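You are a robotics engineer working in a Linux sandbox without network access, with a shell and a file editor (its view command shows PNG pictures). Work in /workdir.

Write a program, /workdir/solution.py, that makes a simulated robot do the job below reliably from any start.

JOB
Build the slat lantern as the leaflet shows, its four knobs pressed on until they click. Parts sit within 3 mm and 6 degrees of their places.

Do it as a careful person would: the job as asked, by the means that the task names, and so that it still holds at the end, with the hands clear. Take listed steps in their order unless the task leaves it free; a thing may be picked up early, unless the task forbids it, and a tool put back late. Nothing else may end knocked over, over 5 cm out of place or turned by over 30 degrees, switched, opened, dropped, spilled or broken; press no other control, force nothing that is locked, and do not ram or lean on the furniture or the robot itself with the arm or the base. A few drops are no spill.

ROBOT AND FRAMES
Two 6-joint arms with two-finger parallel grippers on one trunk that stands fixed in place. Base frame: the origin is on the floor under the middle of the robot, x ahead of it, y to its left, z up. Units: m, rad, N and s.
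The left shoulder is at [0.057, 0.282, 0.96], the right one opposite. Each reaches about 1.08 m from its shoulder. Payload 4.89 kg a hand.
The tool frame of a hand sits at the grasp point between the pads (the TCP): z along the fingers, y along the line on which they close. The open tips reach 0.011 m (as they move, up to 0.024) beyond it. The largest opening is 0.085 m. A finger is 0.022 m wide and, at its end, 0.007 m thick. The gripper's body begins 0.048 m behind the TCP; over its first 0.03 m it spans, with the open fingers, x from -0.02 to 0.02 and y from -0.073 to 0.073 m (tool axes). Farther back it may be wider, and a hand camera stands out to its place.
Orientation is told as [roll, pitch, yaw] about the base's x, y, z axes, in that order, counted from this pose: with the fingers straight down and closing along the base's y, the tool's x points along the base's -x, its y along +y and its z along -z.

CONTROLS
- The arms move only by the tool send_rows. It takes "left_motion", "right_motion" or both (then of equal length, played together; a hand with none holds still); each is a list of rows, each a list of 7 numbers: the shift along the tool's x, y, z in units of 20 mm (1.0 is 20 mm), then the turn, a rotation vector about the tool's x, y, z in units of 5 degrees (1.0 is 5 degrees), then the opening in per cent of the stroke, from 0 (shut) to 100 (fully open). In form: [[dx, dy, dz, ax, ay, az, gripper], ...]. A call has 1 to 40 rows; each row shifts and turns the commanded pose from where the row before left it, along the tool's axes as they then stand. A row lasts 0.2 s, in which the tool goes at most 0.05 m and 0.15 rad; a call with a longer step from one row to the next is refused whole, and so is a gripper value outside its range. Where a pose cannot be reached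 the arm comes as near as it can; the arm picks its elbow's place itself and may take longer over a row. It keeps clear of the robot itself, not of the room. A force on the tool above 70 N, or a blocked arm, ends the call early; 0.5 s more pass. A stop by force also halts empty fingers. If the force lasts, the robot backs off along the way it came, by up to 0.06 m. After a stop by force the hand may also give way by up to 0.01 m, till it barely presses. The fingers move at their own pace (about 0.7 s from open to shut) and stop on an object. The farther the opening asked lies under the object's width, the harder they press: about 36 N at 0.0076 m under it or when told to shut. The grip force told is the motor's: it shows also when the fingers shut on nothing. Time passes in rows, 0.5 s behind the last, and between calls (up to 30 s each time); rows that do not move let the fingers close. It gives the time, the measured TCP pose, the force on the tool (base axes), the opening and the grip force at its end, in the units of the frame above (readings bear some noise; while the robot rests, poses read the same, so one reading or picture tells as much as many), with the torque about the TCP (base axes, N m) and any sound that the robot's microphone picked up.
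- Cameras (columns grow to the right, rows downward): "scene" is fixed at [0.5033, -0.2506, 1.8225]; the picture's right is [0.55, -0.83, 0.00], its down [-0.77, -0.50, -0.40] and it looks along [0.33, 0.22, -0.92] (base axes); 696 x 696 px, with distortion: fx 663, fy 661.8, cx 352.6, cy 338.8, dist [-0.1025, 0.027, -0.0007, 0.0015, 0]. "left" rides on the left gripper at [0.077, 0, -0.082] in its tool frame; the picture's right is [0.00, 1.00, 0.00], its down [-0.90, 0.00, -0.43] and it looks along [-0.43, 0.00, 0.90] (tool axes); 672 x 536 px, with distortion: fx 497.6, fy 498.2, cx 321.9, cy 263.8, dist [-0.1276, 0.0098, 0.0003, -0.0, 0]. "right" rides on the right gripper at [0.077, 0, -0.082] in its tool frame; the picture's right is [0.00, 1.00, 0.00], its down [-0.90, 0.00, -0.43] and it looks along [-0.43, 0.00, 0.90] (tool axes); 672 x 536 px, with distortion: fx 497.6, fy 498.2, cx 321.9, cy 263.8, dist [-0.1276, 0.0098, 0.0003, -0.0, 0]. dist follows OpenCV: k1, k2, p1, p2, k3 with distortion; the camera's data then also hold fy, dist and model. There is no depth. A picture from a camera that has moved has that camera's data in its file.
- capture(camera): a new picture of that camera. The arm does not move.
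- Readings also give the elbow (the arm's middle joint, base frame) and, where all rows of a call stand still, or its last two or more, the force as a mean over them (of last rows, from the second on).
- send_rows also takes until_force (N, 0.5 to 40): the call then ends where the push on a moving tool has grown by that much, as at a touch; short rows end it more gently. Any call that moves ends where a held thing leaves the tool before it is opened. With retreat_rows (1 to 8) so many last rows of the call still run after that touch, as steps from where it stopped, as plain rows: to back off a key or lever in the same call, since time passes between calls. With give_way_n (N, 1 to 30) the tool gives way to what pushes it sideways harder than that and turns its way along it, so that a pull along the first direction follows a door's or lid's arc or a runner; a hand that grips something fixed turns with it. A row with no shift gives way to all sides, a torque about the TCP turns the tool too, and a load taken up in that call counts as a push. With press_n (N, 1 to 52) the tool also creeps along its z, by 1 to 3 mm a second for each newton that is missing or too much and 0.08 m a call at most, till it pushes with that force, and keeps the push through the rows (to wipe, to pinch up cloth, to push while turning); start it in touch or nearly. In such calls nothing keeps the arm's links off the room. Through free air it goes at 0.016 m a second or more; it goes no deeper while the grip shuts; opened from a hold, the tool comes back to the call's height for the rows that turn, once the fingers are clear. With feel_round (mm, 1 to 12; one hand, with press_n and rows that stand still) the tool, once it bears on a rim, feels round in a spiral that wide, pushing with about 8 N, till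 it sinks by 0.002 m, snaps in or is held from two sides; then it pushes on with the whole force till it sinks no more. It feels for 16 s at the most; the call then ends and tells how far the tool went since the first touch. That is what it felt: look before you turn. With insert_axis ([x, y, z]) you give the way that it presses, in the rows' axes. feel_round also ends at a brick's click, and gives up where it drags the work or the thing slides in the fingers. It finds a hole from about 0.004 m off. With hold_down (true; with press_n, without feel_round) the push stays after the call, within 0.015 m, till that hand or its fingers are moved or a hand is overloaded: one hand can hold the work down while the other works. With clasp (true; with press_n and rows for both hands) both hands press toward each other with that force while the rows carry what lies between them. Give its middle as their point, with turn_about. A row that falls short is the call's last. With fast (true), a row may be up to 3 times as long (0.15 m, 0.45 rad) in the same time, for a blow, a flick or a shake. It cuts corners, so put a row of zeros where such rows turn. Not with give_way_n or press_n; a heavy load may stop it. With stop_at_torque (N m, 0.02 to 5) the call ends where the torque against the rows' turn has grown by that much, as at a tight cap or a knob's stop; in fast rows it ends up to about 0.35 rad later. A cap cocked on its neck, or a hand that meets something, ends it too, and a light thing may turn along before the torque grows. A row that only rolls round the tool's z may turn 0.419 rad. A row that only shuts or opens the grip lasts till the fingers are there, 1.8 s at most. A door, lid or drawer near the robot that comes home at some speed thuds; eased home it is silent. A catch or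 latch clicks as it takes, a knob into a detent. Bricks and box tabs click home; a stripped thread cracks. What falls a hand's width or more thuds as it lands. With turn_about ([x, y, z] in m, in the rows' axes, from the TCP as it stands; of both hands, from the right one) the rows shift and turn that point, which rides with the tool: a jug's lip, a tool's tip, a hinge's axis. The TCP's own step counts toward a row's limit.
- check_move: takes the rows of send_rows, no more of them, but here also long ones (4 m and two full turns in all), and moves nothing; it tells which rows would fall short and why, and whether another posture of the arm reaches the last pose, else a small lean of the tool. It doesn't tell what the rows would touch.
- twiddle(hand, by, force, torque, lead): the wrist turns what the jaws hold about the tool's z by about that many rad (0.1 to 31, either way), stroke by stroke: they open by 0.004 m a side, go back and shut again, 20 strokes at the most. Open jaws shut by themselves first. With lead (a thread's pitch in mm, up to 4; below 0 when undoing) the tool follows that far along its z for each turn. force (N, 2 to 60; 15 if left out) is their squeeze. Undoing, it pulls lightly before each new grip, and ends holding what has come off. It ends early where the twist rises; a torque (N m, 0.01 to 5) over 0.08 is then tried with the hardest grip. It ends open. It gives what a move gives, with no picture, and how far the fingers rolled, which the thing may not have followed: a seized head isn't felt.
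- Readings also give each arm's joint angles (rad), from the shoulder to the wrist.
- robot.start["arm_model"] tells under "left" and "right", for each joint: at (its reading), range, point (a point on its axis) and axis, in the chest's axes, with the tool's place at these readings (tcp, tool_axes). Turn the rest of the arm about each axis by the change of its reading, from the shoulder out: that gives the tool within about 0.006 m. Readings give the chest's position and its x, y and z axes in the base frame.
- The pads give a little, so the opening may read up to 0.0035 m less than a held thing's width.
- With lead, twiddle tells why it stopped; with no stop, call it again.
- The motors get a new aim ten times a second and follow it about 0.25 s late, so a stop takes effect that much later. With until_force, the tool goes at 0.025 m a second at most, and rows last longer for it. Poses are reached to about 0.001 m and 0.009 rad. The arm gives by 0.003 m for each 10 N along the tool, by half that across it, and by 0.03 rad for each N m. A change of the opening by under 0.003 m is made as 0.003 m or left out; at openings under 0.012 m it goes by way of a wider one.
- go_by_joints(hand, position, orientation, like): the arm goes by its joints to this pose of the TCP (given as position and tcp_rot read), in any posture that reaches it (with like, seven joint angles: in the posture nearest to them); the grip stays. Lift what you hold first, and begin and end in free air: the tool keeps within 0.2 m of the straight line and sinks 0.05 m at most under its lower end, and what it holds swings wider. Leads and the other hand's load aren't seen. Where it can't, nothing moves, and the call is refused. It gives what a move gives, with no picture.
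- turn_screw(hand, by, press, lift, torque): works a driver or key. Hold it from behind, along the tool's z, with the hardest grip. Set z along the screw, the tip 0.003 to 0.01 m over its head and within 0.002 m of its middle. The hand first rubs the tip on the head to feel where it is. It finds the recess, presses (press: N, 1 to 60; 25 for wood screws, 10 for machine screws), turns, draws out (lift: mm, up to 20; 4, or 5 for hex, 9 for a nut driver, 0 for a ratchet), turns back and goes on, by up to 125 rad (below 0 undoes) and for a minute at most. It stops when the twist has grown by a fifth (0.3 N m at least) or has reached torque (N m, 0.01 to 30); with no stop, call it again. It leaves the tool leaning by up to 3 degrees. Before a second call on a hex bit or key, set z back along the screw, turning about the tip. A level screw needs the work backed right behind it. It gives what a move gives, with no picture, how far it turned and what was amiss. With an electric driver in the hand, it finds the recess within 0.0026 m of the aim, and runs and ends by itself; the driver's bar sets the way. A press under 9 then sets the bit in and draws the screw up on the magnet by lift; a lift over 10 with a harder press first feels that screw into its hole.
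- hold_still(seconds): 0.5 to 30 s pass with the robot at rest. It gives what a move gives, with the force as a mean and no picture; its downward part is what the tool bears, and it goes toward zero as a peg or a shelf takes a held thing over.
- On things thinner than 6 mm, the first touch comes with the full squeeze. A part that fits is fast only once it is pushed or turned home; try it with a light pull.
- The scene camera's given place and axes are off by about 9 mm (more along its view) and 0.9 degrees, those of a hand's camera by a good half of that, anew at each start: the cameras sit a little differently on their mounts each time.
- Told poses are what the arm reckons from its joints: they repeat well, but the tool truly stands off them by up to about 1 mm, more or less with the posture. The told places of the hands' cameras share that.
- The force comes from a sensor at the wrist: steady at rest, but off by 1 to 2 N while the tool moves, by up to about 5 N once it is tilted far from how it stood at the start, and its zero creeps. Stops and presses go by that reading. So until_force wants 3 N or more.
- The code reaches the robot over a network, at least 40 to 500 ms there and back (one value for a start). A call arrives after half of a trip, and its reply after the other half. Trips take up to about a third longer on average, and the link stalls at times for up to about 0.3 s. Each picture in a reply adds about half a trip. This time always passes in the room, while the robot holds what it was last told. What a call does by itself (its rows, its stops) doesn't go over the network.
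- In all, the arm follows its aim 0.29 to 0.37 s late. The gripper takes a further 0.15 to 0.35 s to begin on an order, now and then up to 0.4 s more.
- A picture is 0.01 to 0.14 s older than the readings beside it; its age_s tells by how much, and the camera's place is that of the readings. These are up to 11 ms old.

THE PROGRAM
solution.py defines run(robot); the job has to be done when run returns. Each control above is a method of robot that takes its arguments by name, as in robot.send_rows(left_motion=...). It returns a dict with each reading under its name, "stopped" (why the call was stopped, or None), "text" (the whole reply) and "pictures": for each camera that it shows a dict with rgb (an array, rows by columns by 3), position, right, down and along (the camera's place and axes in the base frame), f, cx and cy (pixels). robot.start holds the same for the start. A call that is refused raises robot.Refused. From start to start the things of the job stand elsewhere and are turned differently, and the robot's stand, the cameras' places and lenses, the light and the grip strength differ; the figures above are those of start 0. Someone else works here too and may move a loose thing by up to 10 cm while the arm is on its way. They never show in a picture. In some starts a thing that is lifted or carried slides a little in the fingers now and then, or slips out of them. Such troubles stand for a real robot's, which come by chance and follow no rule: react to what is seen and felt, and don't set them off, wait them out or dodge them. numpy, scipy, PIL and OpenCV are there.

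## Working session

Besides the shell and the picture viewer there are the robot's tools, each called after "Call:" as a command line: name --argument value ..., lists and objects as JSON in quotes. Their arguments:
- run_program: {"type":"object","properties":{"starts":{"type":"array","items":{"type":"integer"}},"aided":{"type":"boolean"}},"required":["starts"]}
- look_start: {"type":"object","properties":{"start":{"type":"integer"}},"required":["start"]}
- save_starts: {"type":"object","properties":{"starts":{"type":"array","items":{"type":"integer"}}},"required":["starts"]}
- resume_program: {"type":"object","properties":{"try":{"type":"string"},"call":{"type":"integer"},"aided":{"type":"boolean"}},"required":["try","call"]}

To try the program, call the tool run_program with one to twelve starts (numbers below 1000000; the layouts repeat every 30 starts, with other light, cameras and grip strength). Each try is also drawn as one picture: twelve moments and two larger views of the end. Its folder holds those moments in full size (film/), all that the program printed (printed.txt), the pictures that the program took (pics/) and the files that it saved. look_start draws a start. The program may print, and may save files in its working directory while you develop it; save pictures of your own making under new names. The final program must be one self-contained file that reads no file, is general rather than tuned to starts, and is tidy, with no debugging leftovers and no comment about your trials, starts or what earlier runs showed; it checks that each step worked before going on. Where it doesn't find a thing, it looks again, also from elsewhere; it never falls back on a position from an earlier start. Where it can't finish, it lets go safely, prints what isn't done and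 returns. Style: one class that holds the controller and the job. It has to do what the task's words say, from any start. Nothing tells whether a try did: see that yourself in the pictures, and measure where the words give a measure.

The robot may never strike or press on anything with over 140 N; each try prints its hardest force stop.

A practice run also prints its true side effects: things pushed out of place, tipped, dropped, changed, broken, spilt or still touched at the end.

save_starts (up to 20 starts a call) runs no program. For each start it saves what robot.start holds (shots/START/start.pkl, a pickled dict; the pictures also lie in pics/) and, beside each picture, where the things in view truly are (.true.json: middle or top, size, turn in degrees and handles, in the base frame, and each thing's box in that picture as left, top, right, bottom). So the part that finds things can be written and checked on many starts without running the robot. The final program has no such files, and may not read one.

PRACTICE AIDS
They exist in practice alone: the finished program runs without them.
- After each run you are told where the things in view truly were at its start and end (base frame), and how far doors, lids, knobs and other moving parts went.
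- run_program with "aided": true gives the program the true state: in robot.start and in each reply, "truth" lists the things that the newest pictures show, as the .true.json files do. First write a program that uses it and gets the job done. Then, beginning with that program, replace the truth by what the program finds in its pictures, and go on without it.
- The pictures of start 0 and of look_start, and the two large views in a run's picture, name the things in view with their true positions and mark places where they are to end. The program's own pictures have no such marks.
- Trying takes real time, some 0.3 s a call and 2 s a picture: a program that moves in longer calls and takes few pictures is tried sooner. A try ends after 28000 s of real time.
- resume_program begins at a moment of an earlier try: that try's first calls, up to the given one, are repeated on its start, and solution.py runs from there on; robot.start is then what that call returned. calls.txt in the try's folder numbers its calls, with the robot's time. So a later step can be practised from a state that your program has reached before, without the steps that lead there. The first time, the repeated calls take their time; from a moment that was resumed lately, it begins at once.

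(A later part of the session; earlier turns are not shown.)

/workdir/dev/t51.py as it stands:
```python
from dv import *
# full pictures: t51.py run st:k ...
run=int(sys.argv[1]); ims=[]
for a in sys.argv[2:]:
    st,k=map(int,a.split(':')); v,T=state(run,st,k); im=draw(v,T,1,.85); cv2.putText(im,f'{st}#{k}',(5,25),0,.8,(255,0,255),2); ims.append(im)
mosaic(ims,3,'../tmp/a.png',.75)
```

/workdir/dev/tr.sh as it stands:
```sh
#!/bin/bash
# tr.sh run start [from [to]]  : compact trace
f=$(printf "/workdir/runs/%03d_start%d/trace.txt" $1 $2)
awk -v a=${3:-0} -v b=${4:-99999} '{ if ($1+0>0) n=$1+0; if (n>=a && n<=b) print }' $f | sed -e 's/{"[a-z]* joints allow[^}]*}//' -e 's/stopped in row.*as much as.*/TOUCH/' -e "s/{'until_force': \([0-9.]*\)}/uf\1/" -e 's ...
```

Call:
run_program --starts '[110,111,112,113,114,115,116,117,118,119]'

```text
start 110: the program ran to its end; ended at 1893 s after 884 calls; force stops 0; side effects: none; picture: runs/027_start110/film.png
truly, at the start (base frame, m): lantern base middle [0.942, -0.029, 0.754], turned 89.0 degrees; candle dish middle [0.797, 0.081, 0.75], turned 0.0 degrees; pillar candle middle [0.751, -0.337, 0.775], turned 23.0 degrees; corner post middle [0.912, -0.177, 0.83], turned -100.0 degrees; corner post middle [0.79, -0.155, 0.83], turned -10.0 degrees; door post middle [0.973, -0.188, 0.83], turned -100.0 degrees; door post middle [0.851, -0.166, 0.83], turned 80.0 degrees; red slat middle [0.777, 0.205, 0.765], turned -94.0 degrees; red slat middle [0.653, 0.214, 0.765], turned -94.0 degrees; red slat middle [0.869, 0.198, 0.765], turned -94.0 degrees; yellow slat middle [0.715, 0.209, 0.765], turned -94.0 degrees; yellow slat middle [0.9, 0.196, 0.765], turned -94.0 degrees; yellow slat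 middle [0.808, 0.203, 0.765], turned -94.0 degrees; teal slat middle [0.684, 0.212, 0.765], turned -94.0 degrees; teal slat middle [0.838, 0.2, 0.765], turned -94.0 degrees; teal slat middle [0.746, 0.207, 0.765], turned -94.0 degrees
truly, at the end (base frame, m): lantern base middle [0.723, -0.012, 0.754], turned 99.0 degrees; candle dish middle [0.723, -0.013, 0.773], turned 22.0 degrees; pillar candle middle [0.722, -0.013, 0.803], turned 48.0 degrees; corner post middle [0.661, 0.034, 0.832], turned -82.0 degrees; corner post middle [0.677, -0.075, 0.832], turned 9.0 degrees; door post middle [0.786, -0.058, 0.832], turned -171.0 degrees; door post middle [0.77, 0.051, 0.832], turned -171.0 degrees; red slat middle [0.669, -0.021, 0.787], turned -82.0 degrees; red slat middle [0.715, 0.042, 0.787], turned -171.0 degrees; red slat middle [0.732, -0.067, 0.787], turned 9.0 degrees; yellow slat middle [0.732, -0.066, 0.826], turned -171.0 degrees; yellow slat middle [0.669, -0.02, 0.826], turned -81.0 degrees; teal slat middle [0.732, -0.067, 0.865], turned 9.0 degrees; lantern top middle [0.724, -0.012, 0.917], turned 99.0 degrees; post knob middle [0.786, -0.058, 0.912], turned -84.0 degrees; post knob middle [0.77, 0.051, 0.912], turned 146.0 degrees
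t117 DROP knob row 12/21 [797.0, 291.0, 861.0]
t130 the knob has slipped out of the fingers
t130 looking for the knob
t276 DROP dish row 9/22 [693.0, 230.0, 857.0]
t289 the dish has slipped out of the fingers
t289 looking for the dish
t756 DROP door post row 1/17 [967.0, -186.0, 933.0]
t767 the door post has slipped out of the fingers
t767 looking for the door post
t994 the red slat has slipped out of the fingers
t994 looking for the red slat
t1089 DROP yellow slat row 5/25 [898.0, 204.0, 991.0]
t1101 the yellow slat has slipped out of the fingers
t1101 looking for the yellow slat
t1673 DROP knob row 10/19 [720.0, -167.0, 979.0]
t1686 the knob has slipped out of the fingers
t1686 looking for the knob
t1893 The lantern is built.
end t1893 calls 884 pics 231 cpu 124

start 111: the program ran to its end; ended at 1606 s after 906 calls; force stops 0; side effects: none; picture: runs/027_start111/film.png
truly, at the start (base frame, m): lantern base middle [0.819, -0.009, 0.754], turned -105.0 degrees; candle dish middle [0.668, -0.044, 0.75], turned -116.0 degrees; pillar candle middle [0.982, -0.247, 0.775], turned 40.0 degrees; corner post middle [0.788, -0.223, 0.83], turned -82.0 degrees; corner post middle [0.665, -0.24, 0.83], turned 8.0 degrees; door post middle [0.849, -0.215, 0.83], turned -82.0 degrees; door post middle [0.726, -0.231, 0.83], turned 98.0 degrees; red slat middle [0.825, 0.155, 0.765], turned -90.0 degrees; red slat middle [0.701, 0.155, 0.765], turned -90.0 degrees; red slat middle [0.918, 0.155, 0.765], turned -90.0 degrees; yellow slat middle [0.763, 0.155, 0.765], turned -90.0 degrees; yellow slat middle [0.949, 0.155, 0.765], turned -90.0 degrees; yellow slat middle [0.856, 0.155, 0.765], turned -90.0 degrees; teal slat middle [0.732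, 0.155, 0.765], turned -90.0 degrees; teal slat middle [0.887, 0.155, 0.765], turned -90.0 degrees; teal slat middle [0.794, 0.155, 0.765], turned -90.0 degrees
truly, at the end (base frame, m): lantern base middle [0.719, -0.018, 0.754], turned -107.0 degrees; candle dish middle [0.719, -0.018, 0.773], turned -104.0 degrees; pillar candle middle [0.72, -0.018, 0.803], turned 54.0 degrees; corner post middle [0.787, 0.018, 0.832], turned 162.0 degrees; corner post middle [0.755, -0.087, 0.832], turned 72.0 degrees; door post middle [0.682, 0.051, 0.832], turned -17.0 degrees; door post middle [0.649, -0.054, 0.832], turned -17.0 degrees; red slat middle [0.771, -0.034, 0.787], turned -107.0 degrees; red slat middle [0.702, -0.07, 0.787], turned -18.0 degrees; yellow slat middle [0.702, -0.07, 0.826], turned -17.0 degrees; yellow slat middle [0.771, -0.034, 0.826], turned -108.0 degrees; teal slat middle [0.702, -0.071, 0.865], turned -17.0 degrees; teal slat middle [0.771, -0.034, 0.865], turned -108.0 degrees; lantern top middle [0.719, -0.017, 0.917], turned -107.0 degrees; post knob middle [0.682, 0.051, 0.912], turned 32.0 degrees; post knob middle [0.755, -0.087, 0.912], turned 53.0 degrees
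t174 DROP candle row 17/20 [713.0, -20.0, 862.0]
t186 the candle has slipped out of the fingers
t186 looking for the candle
t300 DROP door post row 4/22 [713.0, -201.0, 931.0]
t309 the door post has slipped out of the fingers
t309 looking for the door post
t588 DROP yellow slat row 16/21 [727.0, 38.0, 991.0]
t601 the yellow slat has slipped out of the fingers
t601 looking for the yellow slat
t775 DROP yellow slat row 14/21 [698.0, -35.0, 991.0]
t786 the yellow slat has slipped out of the fingers
t786 looking for the yellow slat
t906 DROP teal slat row 11/17 [772.0, -12.0, 991.0]
t916 the teal slat has slipped out of the fingers
t916 looking for the teal slat
t975 looking for the teal slat
t1268 DROP frame row 8/23 [800.0, 320.0, 1010.0]
t1278 the frame has slipped out of the fingers
t1278 looking for the frame
t1606 The lantern is built.
end t1606 calls 906 pics 239 cpu 104

start 112: the program ran to its end; ended at 993 s after 476 calls; force stops 0; side effects: lantern slat red on the floor; picture: runs/027_start112/film.png
truly, at the start (base frame, m): lantern base middle [0.794, 0.008, 0.754], turned -128.0 degrees; candle dish middle [0.69, -0.365, 0.75], turned 117.0 degrees; pillar candle middle [0.995, -0.146, 0.775], turned -25.0 degrees; corner post middle [0.829, -0.169, 0.83], turned -91.0 degrees; corner post middle [0.705, -0.167, 0.83], turned -1.0 degrees; door post middle [0.891, -0.169, 0.83], turned -91.0 degrees; door post middle [0.767, -0.168, 0.83], turned 89.0 degrees; red slat middle [0.871, 0.226, 0.765], turned -91.0 degrees; red slat middle [0.748, 0.228, 0.765], turned -91.0 degrees; red slat middle [0.964, 0.225, 0.765], turned -91.0 degrees; yellow slat middle [0.809, 0.227, 0.765], turned -91.0 degrees; yellow slat middle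 [0.995, 0.224, 0.765], turned -91.0 degrees; yellow slat middle [0.902, 0.225, 0.765], turned -91.0 degrees; teal slat middle [0.779, 0.227, 0.765], turned -91.0 degrees; teal slat middle [0.933, 0.225, 0.765], turned -91.0 degrees; teal slat middle [0.84, 0.226, 0.765], turned -91.0 degrees
truly, at the end (base frame, m): lantern base middle [0.723, -0.002, 0.754], turned -126.0 degrees; candle dish middle [0.723, -0.001, 0.773], turned 158.0 degrees; pillar candle middle [0.723, -0.002, 0.803], turned -44.0 degrees; corner post middle [0.646, -0.014, 0.832], turned -36.0 degrees; corner post middle [0.735, -0.079, 0.832], turned 54.0 degrees; door post middle [0.8, 0.01, 0.832], turned -126.0 degrees; door post middle [0.711, 0.075, 0.832], turned -126.0 degrees; red slat middle [0.69, -0.046, 0.787], turned -36.0 degrees; red slat middle [0.789, -0.053, 0.003], turned -72.0 degrees; red slat middle [0.768, -0.034, 0.787], turned 54.0 degrees; yellow slat middle [0.74, 0.236, 0.765], turned -91.0 degrees; yellow slat middle [0.926, 0.233, 0.765], turned -91.0 degrees; yellow slat middle [0.833, 0.235, 0.765], turned -91.0 degrees; teal slat middle [0.709, 0.237, 0.765], turned -91.0 degrees; teal slat middle [0.864, 0.234, 0.765], turned -91.0 degrees; teal slat middle [0.771, 0.236, 0.765], turned -91.0 degrees
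t140 DROP dish row 8/26 [693.0, -328.0, 978.0]
t152 the dish has slipped out of the fingers
t152 looking for the dish
t239 DROP candle row 17/19 [717.0, -5.0, 862.0]
t254 the candle has slipped out of the fingers
t254 looking for the candle
t287 DROP corner post row 7/14 [729.0, -98.0, 931.0]
t298 the corner post has slipped out of the fingers
t298 looking for the corner post
t744 DROP red slat row 10/30 [676.0, 192.0, 991.0]
t756 the red slat has slipped out of the fingers
t756 looking for the red slat
t821 the red slat is not to be found
t821 looking for the red slat
t861 the red slat is not to be found
t882 looking for the red slat
t922 the red slat is not to be found
t945 looking for the red slat
t984 CRASH ['install', 'bring', 'persist', 'review', 'seek', 'locate']
t984 Stopped: the red slat is not to be found
t992 Not done: yellow slat, teal slat, yellow slat, teal slat, red slat, yellow slat, teal slat, frame, knob, knob's click, knob, knob's click, knob, knob's click, knob, knob's click
end t992 calls 476 pics 147 cpu 78

start 113: the program ran to its end; ended at 986 s after 646 calls; force stops 0; side effects: none; picture: runs/027_start113/film.png
truly, at the start (base frame, m): lantern base middle [0.771, -0.094, 0.754], turned -87.0 degrees; candle dish middle [0.665, -0.521, 0.75], turned -50.0 degrees; pillar candle middle [0.908, -0.571, 0.775], turned -67.0 degrees; corner post middle [0.884, -0.253, 0.83], turned -84.0 degrees; corner post middle [0.761, -0.265, 0.83], turned 6.0 degrees; door post middle [0.946, -0.247, 0.83], turned -84.0 degrees; door post middle [0.823, -0.259, 0.83], turned 96.0 degrees; red slat middle [0.812, 0.116, 0.765], turned -78.0 degrees; red slat middle [0.69, 0.091, 0.765], turned -78.0 degrees; red slat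 middle [0.903, 0.135, 0.765], turned -78.0 degrees; yellow slat middle [0.751, 0.103, 0.765], turned -78.0 degrees; yellow slat middle [0.933, 0.141, 0.765], turned -78.0 degrees; yellow slat middle [0.842, 0.122, 0.765], turned -78.0 degrees; teal slat middle [0.721, 0.097, 0.765], turned -78.0 degrees; teal slat middle [0.872, 0.128, 0.765], turned -78.0 degrees; teal slat middle [0.781, 0.11, 0.765], turned -78.0 degrees
truly, at the end (base frame, m): lantern base middle [0.701, -0.063, 0.754], turned -86.0 degrees; candle dish middle [0.701, -0.063, 0.773], turned -16.0 degrees; pillar candle middle [0.7, -0.063, 0.803], turned -35.0 degrees; corner post middle [0.752, -0.005, 0.832], turned -176.0 degrees; corner post middle [0.76, -0.114, 0.832], turned 94.0 degrees; door post middle [0.643, -0.012, 0.832], turned 4.0 degrees; door post middle [0.65, -0.122, 0.832], turned 3.0 degrees; red slat middle [0.756, -0.059, 0.787], turned -86.0 degrees; red slat middle [0.705, -0.118, 0.787], turned -176.0 degrees; red slat middle [0.698, -0.008, 0.787], turned 4.0 degrees; yellow slat middle [0.704, -0.118, 0.826], turned 4.0 degrees; yellow slat middle [0.697, -0.008, 0.826], turned 4.0 degrees; teal slat middle [0.704, -0.119, 0.865], turned 4.0 degrees; teal slat middle [0.756, -0.059, 0.865], turned -86.0 degrees; lantern top middle [0.701, -0.063, 0.917], turned -86.0 degrees; post knob middle [0.753, -0.004, 0.912], turned 141.0 degrees
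t209 DROP door post row 8/19 [729.0, -185.0, 931.0]
t217 the door post has slipped out of the fingers
t217 looking for the door post
t808 looking for the knob
t986 The lantern is built.
end t986 calls 646 pics 165 cpu 63

start 114: the program ran to its end; ended at 1718 s after 935 calls; force stops 0; side effects: none; picture: runs/027_start114/film.png
truly, at the start (base frame, m): lantern base middle [0.768, -0.028, 0.754], turned 5.0 degrees; candle dish middle [0.967, -0.263, 0.75], turned 70.0 degrees; pillar candle middle [0.811, -0.368, 0.775], turned 79.0 degrees; corner post middle [0.898, -0.181, 0.83], turned -91.0 degrees; corner post middle [0.774, -0.179, 0.83], turned -1.0 degrees; door post middle [0.96, -0.183, 0.83], turned -91.0 degrees; door post middle [0.836, -0.18, 0.83], turned 89.0 degrees; red slat middle [0.875, 0.148, 0.765], turned -94.0 degrees; red slat middle [0.752, 0.156, 0.765], turned -94.0 degrees; red slat middle [0.968, 0.142, 0.765], turned -94.0 degrees; yellow slat middle [0.813, 0.152, 0.765], turned -94.0 degrees; yellow slat middle [0.999, 0.14, 0.765], turned -94.0 degrees; yellow slat middle [0.906, 0.146, 0.765], turned -94.0 degrees; teal slat middle [0.783, 0.154, 0.765], turned -94.0 degrees; teal slat middle [0.937, 0.144, 0.765], turned -94.0 degrees; teal slat middle [0.844, 0.15, 0.765], turned -94.0 degrees
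truly, at the end (base frame, m): lantern base middle [0.726, -0.019, 0.754], turned 5.0 degrees; candle dish middle [0.726, -0.018, 0.773], turned 91.0 degrees; pillar candle middle [0.726, -0.018, 0.803], turned 99.0 degrees; corner post middle [0.677, -0.079, 0.832], turned 5.0 degrees; corner post middle [0.786, -0.069, 0.832], turned 96.0 degrees; door post middle [0.776, 0.041, 0.832], turned -86.0 degrees; door post middle [0.667, 0.03, 0.832], turned -85.0 degrees; red slat middle [0.731, -0.075, 0.787], turned 5.0 degrees; red slat middle [0.671, -0.025, 0.787], turned -85.0 degrees; red slat middle [0.781, -0.014, 0.787], turned -85.0 degrees; yellow slat middle [0.671, -0.024, 0.826], turned -85.0 degrees; yellow slat middle [0.781, -0.013, 0.826], turned -85.0 degrees; yellow slat middle [0.731, -0.074, 0.826], turned 6.0 degrees; teal slat middle [0.781, -0.014, 0.865], turned -84.0 degrees; teal slat middle [0.731, -0.074, 0.865], turned 5.0 degrees; lantern top middle [0.726, -0.019, 0.917], turned 5.0 degrees
t85 the dish has slipped out of the fingers
t85 looking for the dish
t122 looking for the dish
t248 DROP corner post row 5/20 [778.0, -148.0, 931.0]
t258 the corner post has slipped out of the fingers
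t258 looking for the corner post
t521 DROP door post row 12/15 [770.0, 40.0, 907.0]
t529   still held
t607 DROP red slat row 7/17 [859.0, 143.0, 991.0]
t616 the red slat has slipped out of the fingers
t616 looking for the red slat
t670 looking for the red slat
t818 the red slat has slipped out of the fingers
t818 looking for the red slat
t878 looking for the slat rack
t952 looking for the slat rack
t968 looking for the slat rack
t979 looking for the red slat
t1096 looking for the slat rack
t1304 looking for the slat rack
t1313 looking for the teal slat
t1422 DROP frame row 22/24 [726.0, -19.0, 986.0]
t1436 the frame has slipped out of the fingers
t1436 looking for the frame
t1718 The lantern is built.
end t1718 calls 935 pics 260 cpu 141

start 115: the program ran to its end; ended at 1346 s after 853 calls; force stops 0; side effects: none; picture: runs/027_start115/film.png
truly, at the start (base frame, m): lantern base middle [0.91, -0.125, 0.754], turned -103.0 degrees; candle dish middle [0.686, -0.177, 0.75], turned 45.0 degrees; pillar candle middle [0.987, -0.445, 0.775], turned 116.0 degrees; corner post middle [0.856, -0.305, 0.83], turned -90.0 degrees; corner post middle [0.732, -0.305, 0.83], turned 0.0 degrees; door post middle [0.918, -0.305, 0.83], turned -90.0 degrees; door post middle [0.794, -0.305, 0.83], turned 90.0 degrees; red slat middle [0.825, 0.055, 0.765], turned -90.0 degrees; red slat middle [0.701, 0.055, 0.765], turned -90.0 degrees; red slat middle [0.918, 0.055, 0.765], turned -90.0 degrees; yellow slat middle [0.763, 0.055, 0.765], turned -90.0 degrees; yellow slat middle [0.949, 0.055, 0.765], turned -90.0 degrees; yellow slat middle [0.856, 0.055, 0.765], turned -90.0 degrees; teal slat middle [0.732, 0.055, 0.765], turned -90.0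 degrees; teal slat middle [0.887, 0.055, 0.765], turned -90.0 degrees; teal slat middle [0.794, 0.055, 0.765], turned -90.0 degrees
truly, at the end (base frame, m): lantern base middle [0.71, -0.091, 0.754], turned -113.0 degrees; candle dish middle [0.71, -0.091, 0.773], turned 53.0 degrees; pillar candle middle [0.709, -0.091, 0.803], turned 153.0 degrees; corner post middle [0.782, -0.062, 0.832], turned 158.0 degrees; corner post middle [0.74, -0.163, 0.832], turned 67.0 degrees; door post middle [0.681, -0.02, 0.832], turned -22.0 degrees; door post middle [0.638, -0.121, 0.832], turned -22.0 degrees; red slat middle [0.761, -0.113, 0.787], turned -113.0 degrees; red slat middle [0.689, -0.143, 0.787], turned 157.0 degrees; red slat middle [0.732, -0.04, 0.787], turned -22.0 degrees; yellow slat middle [0.689, -0.143, 0.826], turned -23.0 degrees; yellow slat middle [0.732, -0.041, 0.826], turned -22.0 degrees; yellow slat middle [0.761, -0.112, 0.826], turned -113.0 degrees; teal slat middle [0.689, -0.142, 0.865], turned -22.0 degrees; teal slat middle [0.761, -0.112, 0.865], turned 67.0 degrees; lantern top middle [0.71, -0.091, 0.917], turned -112.0 degrees
t92 looking for the base
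t279 DROP door post row 2/22 [788.0, -297.0, 931.0]
t287 the door post has slipped out of the fingers
t287 looking for the door post
t309 looking for the door post
t723 DROP yellow slat row 1/17 [782.0, 73.0, 859.0]
t730 the yellow slat has slipped out of the fingers
t730 looking for the yellow slat
t962 DROP teal slat row 4/21 [733.0, 63.0, 976.0]
t970 the teal slat has slipped out of the fingers
t970 looking for the teal slat
t1082 DROP knob row 17/24 [684.0, -32.0, 1005.0]
t1092 the knob has slipped out of the fingers
t1092 looking for the knob
t1346 The lantern is built.
end t1346 calls 853 pics 219 cpu 109

start 116: the program ran to its end; ended at 2063 s after 1155 calls; force stops 0; side effects: none; picture: runs/027_start116/film.png
truly, at the start (base frame, m): lantern base middle [0.842, 0.1, 0.754], turned 178.0 degrees; candle dish middle [0.694, 0.137, 0.75], turned 66.0 degrees; pillar candle middle [0.78, -0.036, 0.775], turned 13.0 degrees; corner post middle [0.834, -0.122, 0.83], turned -79.0 degrees; corner post middle [0.712, -0.147, 0.83], turned 11.0 degrees; door post middle [0.895, -0.11, 0.83], turned -79.0 degrees; door post middle [0.773, -0.135, 0.83], turned 101.0 degrees; red slat middle [0.825, 0.255, 0.765], turned -90.0 degrees; red slat middle [0.701, 0.255, 0.765], turned -90.0 degrees; red slat middle [0.918, 0.255, 0.765], turned -90.0 degrees; yellow slat middle [0.763, 0.255, 0.765], turned -90.0 degrees; yellow slat middle [0.949, 0.255, 0.765], turned -90.0 degrees; yellow slat middle [0.856, 0.255, 0.765], turned -90.0 degrees; teal slat middle [0.732, 0.255, 0.765], turned -90.0 degrees; teal slat middle [0.887, 0.255, 0.765], turned -90.0 degrees; teal slat middle [0.794, 0.255, 0.765], turned -90.0 degrees
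truly, at the end (base frame, m): lantern base middle [0.713, 0.011, 0.754], turned -177.0 degrees; candle dish middle [0.713, 0.011, 0.773], turned 49.0 degrees; pillar candle middle [0.712, 0.011, 0.803], turned -173.0 degrees; corner post middle [0.661, -0.046, 0.832], turned 2.0 degrees; corner post middle [0.771, -0.041, 0.832], turned 93.0 degrees; door post middle [0.765, 0.069, 0.832], turned -87.0 degrees; door post middle [0.655, 0.064, 0.832], turned -87.0 degrees; red slat middle [0.716, -0.044, 0.787], turned 3.0 degrees; red slat middle [0.767, 0.015, 0.787], turned 93.0 degrees; yellow slat middle [0.768, 0.014, 0.826], turned 93.0 degrees; yellow slat middle [0.716, -0.043, 0.826], turned 3.0 degrees; teal slat middle [0.768, 0.014, 0.865], turned -87.0 degrees; teal slat middle [0.716, -0.043, 0.865], turned 3.0 degrees; lantern top middle [0.713, 0.012, 0.917], turned 3.0 degrees; post knob middle [0.655, 0.064, 0.912], turned 40.0 degrees; post knob middle [0.765, 0.069, 0.912], turned -42.0 degrees
t47 looking for the dish
t127 DROP dish row 5/25 [672.0, 86.0, 950.0]
t137 the dish has slipped out of the fingers
t137 looking for the dish
t215 DROP candle row 6/29 [781.0, -38.0, 1034.0]
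t225 the candle has slipped out of the fingers
t225 looking for the candle
t490 DROP corner post row 3/18 [721.0, -132.0, 931.0]
t499 the corner post has slipped out of the fingers
t499 looking for the corner post
t629 DROP corner post row 20/24 [661.0, -47.0, 919.0]
t638   still held
t646 the corner post has slipped out of the fingers
t646 looking for the corner post
t716 DROP door post row 4/13 [840.0, -40.0, 932.0]
t725 the door post has slipped out of the fingers
t725 looking for the door post
t772 the door post has slipped out of the fingers
t772 looking for the door post
t863 DROP door post row 8/21 [758.0, -61.0, 1076.0]
t870   still held
t910 DROP red slat row 3/19 [912.0, 264.0, 947.0]
t919 the red slat has slipped out of the fingers
t919 looking for the red slat
t962 looking for the red slat
t1168 DROP red slat row 21/24 [708.0, -44.0, 966.0]
t1180 the red slat has slipped out of the fingers
t1180 looking for the red slat
t1239 looking for the slat rack
t1248 looking for the yellow slat
t1303 DROP yellow slat row 9/20 [833.0, 205.0, 992.0]
t1313 the yellow slat has slipped out of the fingers
t1313 looking for the yellow slat
t1571 looking for the slat rack
t1580 looking for the teal slat
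t2063 The lantern is built.
end t2063 calls 1155 pics 318 cpu 192

start 117: the program ran to its end; ended at 2250 s after 1262 calls; force stops 0; side effects: none; picture: runs/027_start117/film.png
truly, at the start (base frame, m): lantern base middle [0.865, 0.003, 0.754], turned 88.0 degrees; candle dish middle [0.706, 0.084, 0.75], turned 60.0 degrees; pillar candle middle [1.031, -0.362, 0.775], turned 120.0 degrees; corner post middle [0.847, -0.163, 0.83], turned -88.0 degrees; corner post middle [0.723, -0.168, 0.83], turned 2.0 degrees; door post middle [0.909, -0.161, 0.83], turned -88.0 degrees; door post middle [0.785, -0.166, 0.83], turned 92.0 degrees; red slat middle [0.82, 0.22, 0.765], turned -81.0 degrees; red slat middle [0.698, 0.2, 0.765], turned -81.0 degrees; red slat middle [0.912, 0.235, 0.765], turned -81.0 degrees; yellow slat middle [0.759, 0.21, 0.765], turned -81.0 degrees; yellow slat middle [0.942, 0.24, 0.765], turned -81.0 degrees; yellow slat middle [0.851, 0.225, 0.765], turned -81.0 degrees; teal slat middle [0.728, 0.205, 0.765], turned -81.0 degrees; teal slat middle [0.881, 0.23, 0.765], turned -81.0 degrees; teal slat middle [0.789, 0.215, 0.765], turned -81.0 degrees
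truly, at the end (base frame, m): lantern base middle [0.732, -0.012, 0.754], turned 81.0 degrees; candle dish middle [0.731, -0.012, 0.773], turned 52.0 degrees; pillar candle middle [0.731, -0.012, 0.803], turned 145.0 degrees; corner post middle [0.669, -0.058, 0.832], turned -9.0 degrees; corner post middle [0.777, -0.075, 0.832], turned 81.0 degrees; door post middle [0.794, 0.033, 0.832], turned -98.0 degrees; door post middle [0.686, 0.05, 0.832], turned -99.0 degrees; red slat middle [0.686, 0.411, 0.743], turned -179.0 degrees; red slat middle [0.698, 0.2, 0.765], turned -81.0 degrees; red slat middle [0.786, -0.021, 0.787], turned -99.0 degrees; yellow slat middle [0.759, 0.21, 0.765], turned -81.0 degrees; yellow slat middle [0.945, 0.24, 0.765], turned -81.0 degrees; yellow slat middle [0.853, 0.225, 0.765], turned -81.0 degrees; teal slat middle [0.728, 0.205, 0.765], turned -81.0 degrees; teal slat middle [0.884, 0.23, 0.765], turned -81.0 degrees; teal slat middle [0.789, 0.215, 0.765], turned -81.0 degrees
t138 DROP dish row 22/24 [731.0, -13.0, 807.0]
t152 the dish has slipped out of the fingers
t152 looking for the dish
t287 DROP corner post row 18/26 [669.0, -58.0, 1061.0]
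t300 the corner post has slipped out of the fingers
t300 looking for the corner post
t579 DROP red slat row 8/22 [798.0, 168.0, 991.0]
t589 the red slat has slipped out of the fingers
t589 looking for the red slat
t645 looking for the red slat
t684 the fingers missed the red slat
t724 looking for the red slat
t796 DROP red slat row 14/22 [852.0, 269.0, 892.0]
t808 the red slat has slipped out of the fingers
t808 looking for the red slat
t1143 looking for the red slat
t1153 the red slat won't go into its rack
t1522 looking for the red slat
t1533 the red slat won't go into its rack
t1582 the red slat has slid in the fingers
t1582 looking for the red slat
t1901 looking for the red slat
t1912 the red slat won't go into its rack
t1961 looking for the slat rack
t2230 looking for the red slat
t2241 CRASH ['bring', 'persist', 'step', 'put_right', 'carry', 'put']
t2241 Stopped: the red slat won't go into its rack
t2250 Not done: yellow slat, teal slat, red slat, yellow slat, teal slat, red slat, yellow slat, teal slat, frame, knob, knob's click, knob, knob's click, knob, knob's click, knob, knob's click
end t2250 calls 1262 pics 312 cpu 197

start 118: the program ran to its end; ended at 1198 s after 778 calls; force stops 0; side effects: none; picture: runs/027_start118/film.png
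truly, at the start (base frame, m): lantern base middle [0.779, -0.132, 0.754], turned 18.0 degrees; candle dish middle [0.883, -0.538, 0.75], turned -29.0 degrees; pillar candle middle [0.978, -0.074, 0.775], turned 145.0 degrees; corner post middle [0.866, -0.311, 0.83], turned -98.0 degrees; corner post middle [0.743, -0.294, 0.83], turned -8.0 degrees; door post middle [0.928, -0.319, 0.83], turned -98.0 degrees; door post middle [0.805, -0.303, 0.83], turned 82.0 degrees; red slat middle [0.854, 0.07, 0.765], turned -94.0 degrees; red slat middle [0.731, 0.079, 0.765], turned -94.0 degrees; red slat middle [0.947, 0.064, 0.765], turned -94.0 degrees; yellow slat middle [0.792, 0.075, 0.765], turned -94.0 degrees; yellow slat middle [0.978, 0.061, 0.765], turned -94.0 degrees; yellow slat middle [0.885, 0.068, 0.765], turned -94.0 degrees; teal slat middle [0.761, 0.077, 0.765], turned -94.0 degrees; teal slat middle [0.916, 0.066, 0.765], turned -94.0 degrees; teal slat middle [0.823, 0.073, 0.765], turned -94.0 degrees
truly, at the end (base frame, m): lantern base middle [0.707, -0.081, 0.754], turned 17.0 degrees; candle dish middle [0.707, -0.082, 0.773], turned 3.0 degrees; pillar candle middle [0.707, -0.081, 0.803], turned 162.0 degrees; corner post middle [0.743, -0.012, 0.832], turned -163.0 degrees; corner post middle [0.775, -0.117, 0.832], turned 107.0 degrees; door post middle [0.638, -0.045, 0.832], turned 17.0 degrees; door post middle [0.67, -0.15, 0.832], turned 17.0 degrees; red slat middle [0.76, -0.065, 0.787], turned -73.0 degrees; red slat middle [0.722, -0.134, 0.787], turned -163.0 degrees; red slat middle [0.691, -0.029, 0.787], turned 17.0 degrees; yellow slat middle [0.704, 0.112, 0.765], turned -94.0 degrees; yellow slat middle [0.69, -0.028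, 0.826], turned 17.0 degrees; yellow slat middle [0.886, 0.099, 0.804], turned 177.0 degrees; teal slat middle [0.673, 0.114, 0.765], turned -94.0 degrees; teal slat middle [0.828, 0.104, 0.765], turned -94.0 degrees; teal slat middle [0.735, 0.11, 0.765], turned -94.0 degrees
t240 DROP door post row 14/16 [671.0, -150.0, 905.0]
t247   still held
t542 DROP yellow slat row 3/17 [794.0, 116.0, 945.0]
t550 the yellow slat has slipped out of the fingers
t550 looking for the yellow slat
t584 the yellow slat has slid in the fingers
t584 looking for the yellow slat
t772 looking for the slat rack
t1186 CRASH ['bring', 'persist', 'step', 'put_right', 'carry', 'put']
t1186 Stopped: the yellow slat won't go into its old place
t1198 Not done: teal slat, yellow slat, teal slat, yellow slat, teal slat, frame, knob, knob's click, knob, knob's click, knob, knob's click, knob, knob's click
end t1198 calls 778 pics 182 cpu 80

start 119: the program ran to its end; ended at 1649 s after 938 calls; force stops 0; side effects: none; picture: runs/027_start119/film.png
truly, at the start (base frame, m): lantern base middle [0.827, -0.035, 0.754], turned 35.0 degrees; candle dish middle [0.944, -0.36, 0.75], turned 67.0 degrees; pillar candle middle [0.669, -0.283, 0.775], turned 100.0 degrees; corner post middle [0.899, -0.214, 0.83], turned -94.0 degrees; corner post middle [0.775, -0.206, 0.83], turned -4.0 degrees; door post middle [0.961, -0.218, 0.83], turned -94.0 degrees; door post middle [0.837, -0.21, 0.83], turned 86.0 degrees; red slat middle [0.802, 0.183, 0.765], turned -81.0 degrees; red slat middle [0.68, 0.163, 0.765], turned -81.0 degrees; red slat middle [0.894, 0.198, 0.765], turned -81.0 degrees; yellow slat middle [0.741, 0.173, 0.765], turned -81.0 degrees; yellow slat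 middle [0.924, 0.203, 0.765], turned -81.0 degrees; yellow slat middle [0.833, 0.188, 0.765], turned -81.0 degrees; teal slat middle [0.71, 0.168, 0.765], turned -81.0 degrees; teal slat middle [0.863, 0.193, 0.765], turned -81.0 degrees; teal slat middle [0.771, 0.178, 0.765], turned -81.0 degrees
truly, at the end (base frame, m): lantern base middle [0.725, -0.015, 0.754], turned 36.0 degrees; candle dish middle [0.724, -0.015, 0.773], turned 88.0 degrees; pillar candle middle [0.724, -0.015, 0.803], turned 122.0 degrees; corner post middle [0.737, 0.061, 0.832], turned -144.0 degrees; corner post middle [0.802, -0.028, 0.832], turned 126.0 degrees; door post middle [0.649, -0.003, 0.832], turned 36.0 degrees; door post middle [0.713, -0.092, 0.832], turned 35.0 degrees; red slat middle [0.77, 0.017, 0.787], turned -54.0 degrees; red slat middle [0.758, -0.06, 0.787], turned -144.0 degrees; red slat middle [0.693, 0.029, 0.787], turned 36.0 degrees; yellow slat middle [0.758, -0.06, 0.826], turned 36.0 degrees; yellow slat middle [0.77, 0.017, 0.826], turned -54.0 degrees; teal slat middle [0.758, -0.06, 0.865], turned 36.0 degrees; lantern top middle [0.725, -0.015, 0.917], turned 126.0 degrees; post knob middle [0.649, -0.003, 0.912], turned -87.0 degrees; post knob middle [0.737, 0.061, 0.912], turned 140.0 degrees
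t502 DROP red slat row 1/20 [681.0, 154.0, 859.0]
t510 the red slat has slipped out of the fingers
t510 looking for the red slat
t727 DROP teal slat row 7/27 [846.0, 184.0, 992.0]
t736 the teal slat has slipped out of the fingers
t736 looking for the teal slat
t814 the teal slat has slipped out of the fingers
t814 looking for the teal slat
t1184 the knob has slipped out of the fingers
t1184 looking for the knob
t1217 DROP knob row 19/21 [712.0, -93.0, 954.0]
t1226 the knob has slipped out of the fingers
t1226 looking for the knob
t1235 the knob can't be taken up
t1235 the knob can't be taken up
t1273 looking for the knob
t1329 the knob has slipped out of the fingers
t1329 looking for the knob
t1500 DROP knob row 1/22 [740.0, -405.0, 820.0]
t1509 the knob has slipped out of the fingers
t1509 looking for the knob
t1649 The lantern is built.
end t1649 calls 938 pics 256 cpu 130
```

```bash
cd /workdir/dev; W=190 ./tr.sh 27 118 | awk '/DROP yellow/{f=1} f' | grep "LOOK\|FOUND\|PRINT\|TAKE\|fit_load\|lower\|refit slat" | sed -e 's/install\/bring\/step\///' | cut -c1-150 | sed -n 1,100p
```

```text
PRINT DROP yellow slat row 3/17 [794.0,116.0,945.0]
PRINT the yellow slat has slipped out of the fingers
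PRINT looking for the yellow slat
342 LOOK#89 left carry/locate/glances/peer
344 LOOK#90 left carry/locate/glances/peer
346 LOOK#91 left carry/locate/glances/peer
 FOUND yellow slat ([797.1,107.7,758.6],'z',[-1.0,0.07,0.0],'x',[-0.07,-1.0,0.0]) 0.91/451
 TAKE yellow slat left w39 tilt 40->50 its rack cost 2.3
348 LOOK#92 left put_right/carry/take/take/reach_for
351 LOOK#93 left put_right/carry/take/take/reach_for
353 LOOK#94 left put_right/carry/take/take/reach_for
357 LOOK#95 left put_right/carry/take/take
 fit_load yellow slat d [0.0,0.0,-0.0] [0.0,0.0,0.0] sup 0.12/41 0.20/41 0.18/41
PRINT the yellow slat has slid in the fingers
PRINT looking for the yellow slat
362 LOOK#96 left put_right/carry/locate/glances/peer
364 LOOK#97 left put_right/carry/locate/glances/peer
366 LOOK#98 left put_right/carry/locate/glances/peer
 FOUND yellow slat ([798.4,106.9,758.3],'z',[-1.0,0.0,0.0],'x',[-0.0,-1.0,0.0]) 0.87/453
 TAKE yellow slat left w39 tilt 0->0 a spare place cost 1.1
368 LOOK#99 left put_right/carry/take/take/reach_for
371 LOOK#100 left put_right/carry/take/take/reach_for
373 LOOK#101 left put_right/carry/take/take/reach_for
377 LOOK#102 left put_right/carry/take/take
 fit_load yellow slat d [0.47,0.77,-0.74] [3.91,-0.08,-0.16] sup 0.60/40 0.86/40
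379 LOOK#103 left put_right/carry/put
 fit_load yellow slat d [1.02,0.12,3.9] [-0.09,-7.83,0.03] sup 0.71/40 0.91/39
386 LOOK#104 left put_right/carry/put
 fit_load yellow slat d [0.02,-0.03,0.15] [-0.02,-0.44,0.01] sup 0.92/39
393 LOOK#105 left put_right/carry/put
 fit_load yellow slat d [0.07,-0.13,0.14] [0.01,-0.38,-0.05] sup 0.94/39
400 LOOK#106 left put_right/carry/put
 fit_load yellow slat d [0.06,-0.08,0.09] [-0.02,-0.32,-0.01] sup 0.91/39
407 LOOK#107 left put_right/carry/put
 fit_load yellow slat d [0.04,-0.02,0.09] [-0.01,-0.27,-0.0] sup 0.91/39
411 LOOK#108 left put_right/carry/put
 fit_load yellow slat d [0.03,0.0,0.07] [-0.0,-0.18,-0.0] sup 0.91/39
417 LOOK#109 left put_right/carry/put
422 t686 L put_right/carry/put/lower/meets r5 uf4.0 p [634.7,259.8,763.6] F [0.7,0.7,0.6] w 38.8 TOUCH {'TOUCH
426 LOOK#110 left put_right/carry/sits/peer
 TAKE yellow slat left w39 tilt 40->50 its rack cost 1.0
428 LOOK#111 left put_right/carry/take/take/reach_for
431 LOOK#112 left put_right/carry/take/take/reach_for
433 LOOK#113 left put_right/carry/take/take/reach_for
437 LOOK#114 left put_right/carry/take/take
 fit_load yellow slat d [0.5,-0.35,2.11] [-0.16,-1.61,-0.1] sup 0.59/40 0.89/40
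439 LOOK#115 left put_right/carry/put
 fit_load yellow slat d [-0.07,0.13,0.08] [-0.0,0.12,0.0] sup 0.94/40
 refit slat rack d [6.52,-1.46,0.14] [0.0,0.08,0.19] sup 0.48/54 0.72/119
445 LOOK#116 left put_right/carry/put
 refit slat rack d [-0.0,0.0,-0.0] [0.0,0.0,0.0] sup 0.23/134 0.37/134 0.35/114
450 t726 L put_right/carry/put/lower/meets r6 uf4.0 p [873.2,101.6,829.1] F [-0.8,0.6,-1.8] w 38.8 
451 t728 L put_right/carry/put/lower/meets r5 uf4.0 p [873.4,101.4,824.0] F [-1.5,0.8,-0.6] w 38.8 TOUCH {'TOUCH
455 LOOK#117 left put_right/carry/sits/peer
 refit slat rack d [0.38,-0.08,-0.27] [0.07,0.01,0.04] sup 0.77/314
 TAKE yellow slat left w6 tilt 60->30 its rack cost 1.0
457 LOOK#118 left put_right/carry/take/take/reach_for
 refit slat rack d [-0.18,-0.1,0.04] [0.04,-0.04,0.03] sup 0.50/486 0.52/478 0.45/472
460 LOOK#119 left put_right/carry/take/take/reach_for
 refit slat rack d [-0.17,0.01,0.07] [-0.0,-0.03,-0.05] sup 0.56/319 0.53/313 0.53/312
462 LOOK#120 left put_right/carry/take/take/reach_for
 refit slat rack d [-0.23,-0.23,-0.32] [0.01,-0.01,0.15] sup 0.59/254 0.56/252 0.58/254
466 LOOK#121 left put_right/carry/take/take
 fit_load yellow slat d [-0.53,0.05,-0.13] [-0.1,0.15,-0.16] sup 0.95/35
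468 LOOK#122 left put_right/carry/put
 fit_load yellow slat d [0.17,0.02,0.41] [-0.39,-0.02,0.03] sup 0.90/36
 refit slat rack d [-5.88,0.21,0.01] [-0.04,-0.06,-0.1] sup 0.44/211 0.50/207 0.54/207
474 LOOK#123 left put_right/carry/put
 refit slat rack d [0.0,0.0,-0.0] [0.0,0.0,0.0] sup 0.48/155 0.48/155 0.48/155
475 t770 L put_right/carry/put/lower/meets r5 uf4.0 p [888.8,138.6,796.7] F [0.9,-1.0,1.9] w 6.0 TOUCH {'TOUCH
477 LOOK#124 left put_right/carry/put
 fit_load yellow slat d [0.04,0.24,-0.05] [0.09,-0.02,0.01] sup 0.90/36
 refit slat rack d [0.0,0.0,-0.0] [0.0,0.0,0.0] sup 0.44/210 0.46/208 0.46/211
PRINT looking for the slat rack
479 LOOK#125 left put_right/carry/put/seek/glances/peer
481 LOOK#126 left put_right/carry/put/seek/glances/peer
483 LOOK#127 left put_right/carry/put/seek/glances/peer
485 LOOK#128 left put_right/carry/put
 fit_load yellow slat d [-0.01,0.04,0.01] [-0.06,0.01,-0.05] sup 0.91/36
 refit slat rack d [-0.13,-0.33,0.24] [-0.01,-0.01,0.07] sup 0.52/209 0.51/209 0.52/210
491 LOOK#129 left put_right/carry/put
 refit slat rack d [-4.2,-0.39,-0.13] [0.0,-0.01,0.08] sup 0.46/152 0.51/146 0.45/155
496 t803 L put_right/carry/put/lower/meets r5 uf4.0 p [884.8,137.9,796.6] F [2.1,-1.7,2.1] w 6.0 TOUCH {'TOUCH
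498 LOOK#130 left put_right/carry/put
 fit_load yellow slat d [-0.1,0.07,-0.15] [0.23,0.04,-0.02] sup 0.91/35
 refit slat rack d [-0.41,0.77,0.3] [0.01,-0.03,-0.14] sup 0.57/208 0.52/212 0.48/214
504 LOOK#131 left put_right/carry/put
 refit slat rack d [0.4,-0.52,-0.15] [-0.01,0.02,0.18] sup 0.54/157 0.44/159 0.42/158
509 t821 L put_right/carry/put/lower/meets r6 uf4.0 p [882.5,138.1,796.6] F [0.7,-0.7,2.0] w 6.0 TOUCH {'TOUCH
511 LOOK#132 left put_right/carry/put
 fit_load yellow slat d [-0.01,-0.26,-0.03] [-0.18,-0.0,0.06] sup 0.92/35
 refit slat rack d [-0.35,0.73,0.19] [0.0,-0.01,-0.19] sup 0.58/210 0.51/213 0.46/213
517 LOOK#133 left put_right/carry/put
 refit slat rack d [-0.0,0.0,0.0] [0.0,0.0,0.0] sup 0.49/158 0.42/160 0.45/164
522 t838 L put_right/carry/put/lower/meets r5 uf4.0 p [883.9,139.9,796.5] F [1.0,-0.9,1.1] w 6.0 TOUCH {'TOUCH
524 LOOK#134 left put_right/carry/put
 fit_load yellow slat d [0.0,0.08,-0.1] [0.23,-0.01,-0.06] sup 0.91/35
 refit slat rack d [0.06,-0.12,0.13] [0.02,-0.02,0.08] sup 0.57/211 0.57/211 0.49/214
527 LOOK#135 left put_right/carry/put
 refit slat rack d [0.23,-0.46,-0.18] [-0.01,0.02,0.13] sup 0.55/162 0.43/161 0.43/161
```

```bash
cd /workdir/dev; python t51.py 27 118:114 118:115 118:116 118:117 118:118 118:122 118:123 118:126 118:129
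```

```text
(no output)
```

View /workdir/tmp/a.png

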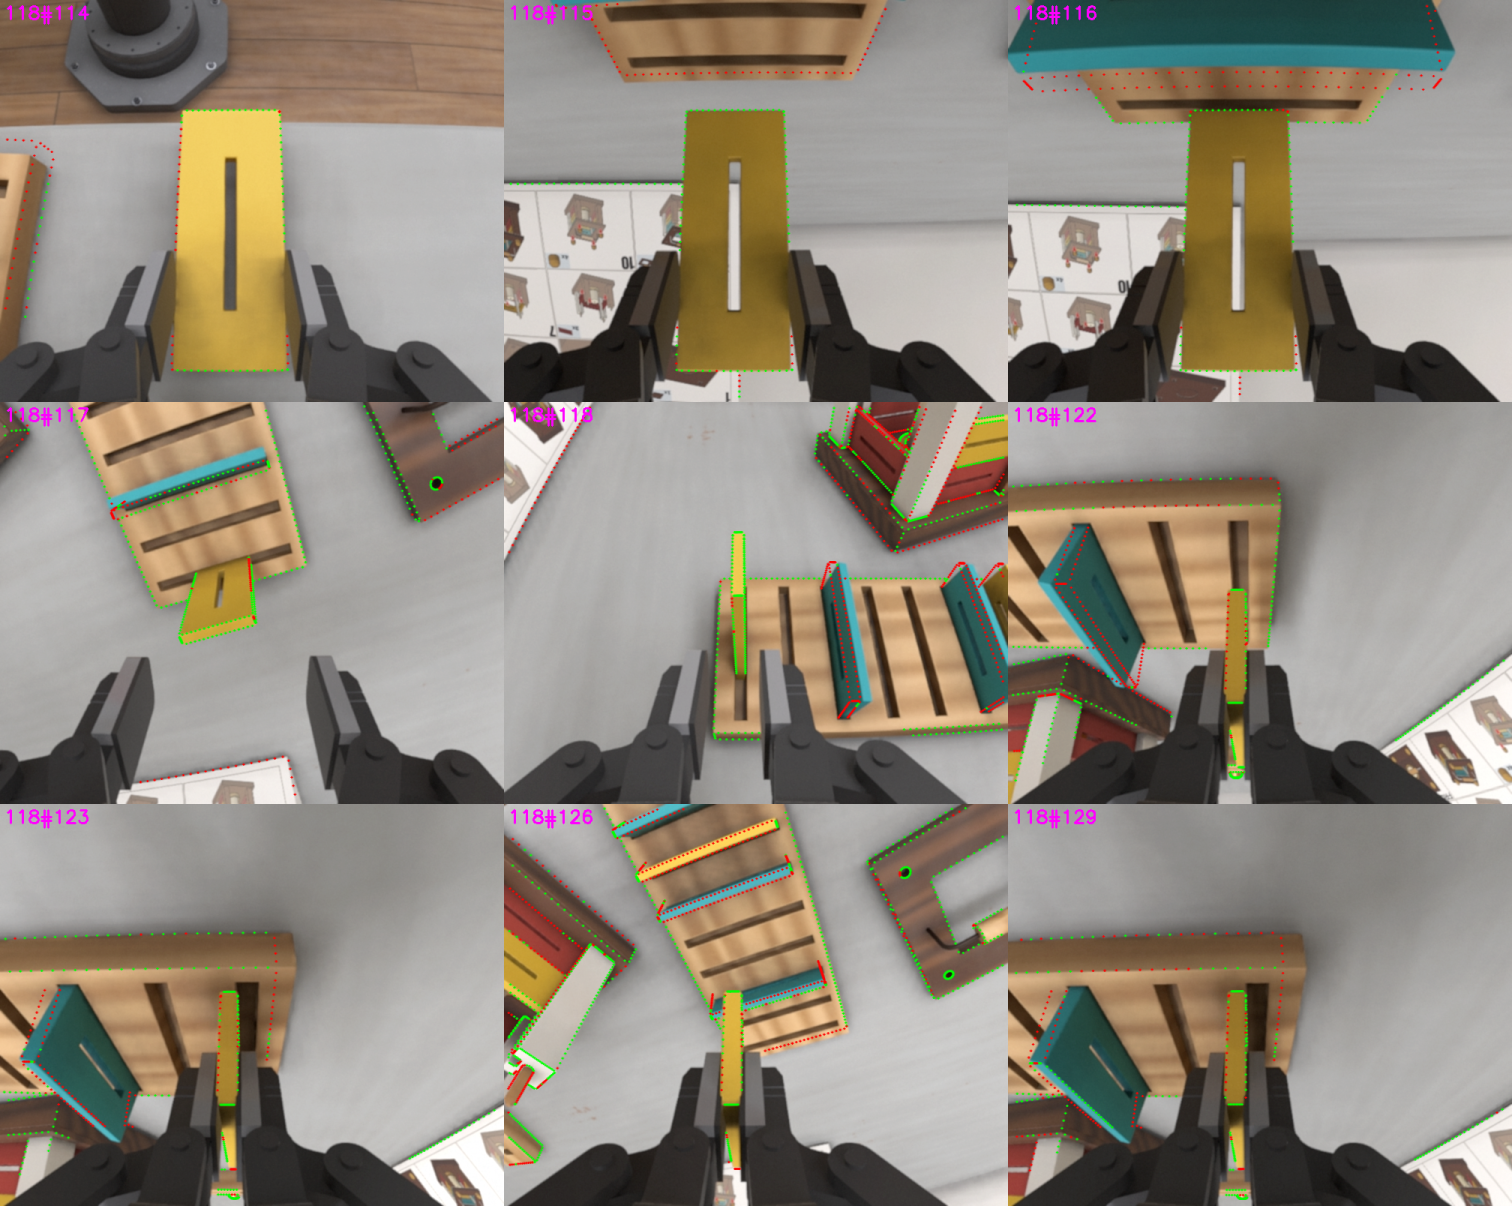

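```bash
cd /workdir/dev; W=190 ./tr.sh 27 117 | awk '/DROP red slat row 14/{f=1} f' | grep "LOOK\|FOUND\|PRINT\|TAKE\|fit_load\|lower\|refit slat" | sed -e 's/install\/bring\/step\///' | cut -c1-150 | sed -n 1,52p
```

```text
PRINT DROP red slat row 14/22 [852.0,269.0,892.0]
PRINT the red slat has slipped out of the fingers
PRINT looking for the red slat
418 LOOK#117 left put_right/carry/locate/glances/peer
420 LOOK#118 left put_right/carry/locate/glances/peer
422 LOOK#119 left put_right/carry/locate/glances/peer
 FOUND red slat ([915.2,317.0,767.5],'z',[-0.58,-0.82,0.02],'x',[-0.71,0.49,-0.5]) 0.84/40
 TAKE red slat left w39 tilt 30->0 a spare place cost 0.1
424 LOOK#120 left put_right/carry/take/take/reach_for
427 LOOK#121 left put_right/carry/take/take/reach_for
429 LOOK#122 left put_right/carry/take/take/reach_for
433 LOOK#123 left put_right/carry/take/take
 fit_load red slat d [-0.15,0.29,0.08] [0.12,0.02,0.14] sup 0.84/27
435 LOOK#124 left put_right/carry/put
 fit_load red slat d [-0.07,-0.06,0.04] [0.0,-0.0,0.09] sup 0.89/26
441 LOOK#125 left put_right/carry/put
443 t858 L put_right/carry/put/lower/meets r4 uf4.0 p [723.9,390.3,765.1] F [-0.4,-1.0,1.1] w 38.9 TOUCH {'TOUCH
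447 LOOK#126 left put_right/carry/sits/peer
 TAKE red slat left w39 tilt 40->50 its rack cost 1.0
449 LOOK#127 left put_right/carry/take/take/reach_for
452 LOOK#128 left put_right/carry/take/take/reach_for
454 LOOK#129 left put_right/carry/take/take/reach_for
458 LOOK#130 left put_right/carry/take/take
 fit_load red slat d [-0.44,0.57,0.04] [0.24,0.23,0.3] sup 0.95/40
460 LOOK#131 left put_right/carry/put
 fit_load red slat d [0.06,0.04,-0.04] [0.01,-0.03,-0.01] sup 0.98/40
 refit slat rack d [6.16,0.71,-0.45] [-0.01,0.06,-0.14] sup 0.41/202 0.60/249 0.63/249
463 LOOK#132 left put_right/carry/put
 refit slat rack d [-0.63,0.07,0.11] [0.03,0.01,0.04] sup 0.54/276 0.54/276 0.54/276
468 t900 L put_right/carry/put/lower/meets r5 uf4.0 p [895.9,233.3,833.5] F [-1.0,-0.7,-0.1] w 38.9 TOUCH {'TOUCH
470 LOOK#133 left put_right/carry/put
 fit_load red slat d [0.01,-0.0,0.0] [-0.0,0.03,-0.01] sup 0.98/40
 refit slat rack d [0.16,0.21,0.19] [-0.01,0.01,-0.01] sup 0.54/200 0.54/200 0.54/200
476 LOOK#134 left put_right/carry/put
 refit slat rack d [-0.24,-0.09,0.05] [0.0,0.05,-0.04] sup 0.52/276 0.52/276 0.54/277
480 t919 L put_right/carry/put/lower/meets r5 uf4.0 p [896.0,232.2,833.5] F [-0.9,-0.3,-0.2] w 38.9 TOUCH {'TOUCH
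482 LOOK#135 left put_right/carry/put
 fit_load red slat d [-0.02,-0.02,0.01] [-0.0,0.06,-0.02] sup 0.98/40
 refit slat rack d [0.09,-0.27,-0.02] [-0.0,0.01,0.01] sup 0.53/198 0.44/199 0.53/199
485 LOOK#136 left put_right/carry/put
 refit slat rack d [0.04,0.21,-0.19] [0.02,0.04,-0.03] sup 0.55/275 0.55/275 0.55/275
486 t930 L put_right/carry/put/lower/meets r5 uf4.0 p [896.6,232.1,833.4] F [-1.2,-0.8,0.4] w 38.9 TOUCH {'TOUCH
488 LOOK#137 left put_right/carry/put
 fit_load red slat d [-0.02,0.01,0.0] [-0.0,0.05,0.01] sup 0.98/40
 refit slat rack d [0.07,-0.03,0.27] [-0.01,0.02,0.04] sup 0.55/196 0.55/196 0.54/196
494 LOOK#138 left put_right/carry/put
 refit slat rack d [-0.37,-0.17,-0.09] [0.03,0.02,0.05] sup 0.55/276 0.55/276 0.54/276
499 t950 L put_right/carry/put/lower/meets r6 uf4.0 p [894.8,232.8,833.6] F [-1.1,-0.7,0.4] w 38.9 TOUCH {'TOUCH
501 LOOK#139 left put_right/carry/put
 fit_load red slat d [0.01,-0.03,-0.0] [-0.02,0.0,-0.01] sup 0.98/40
 refit slat rack d [0.13,-0.0,0.14] [-0.0,0.02,-0.01] sup 0.53/199 0.53/199 0.54/199
504 LOOK#140 left put_right/carry/put
```

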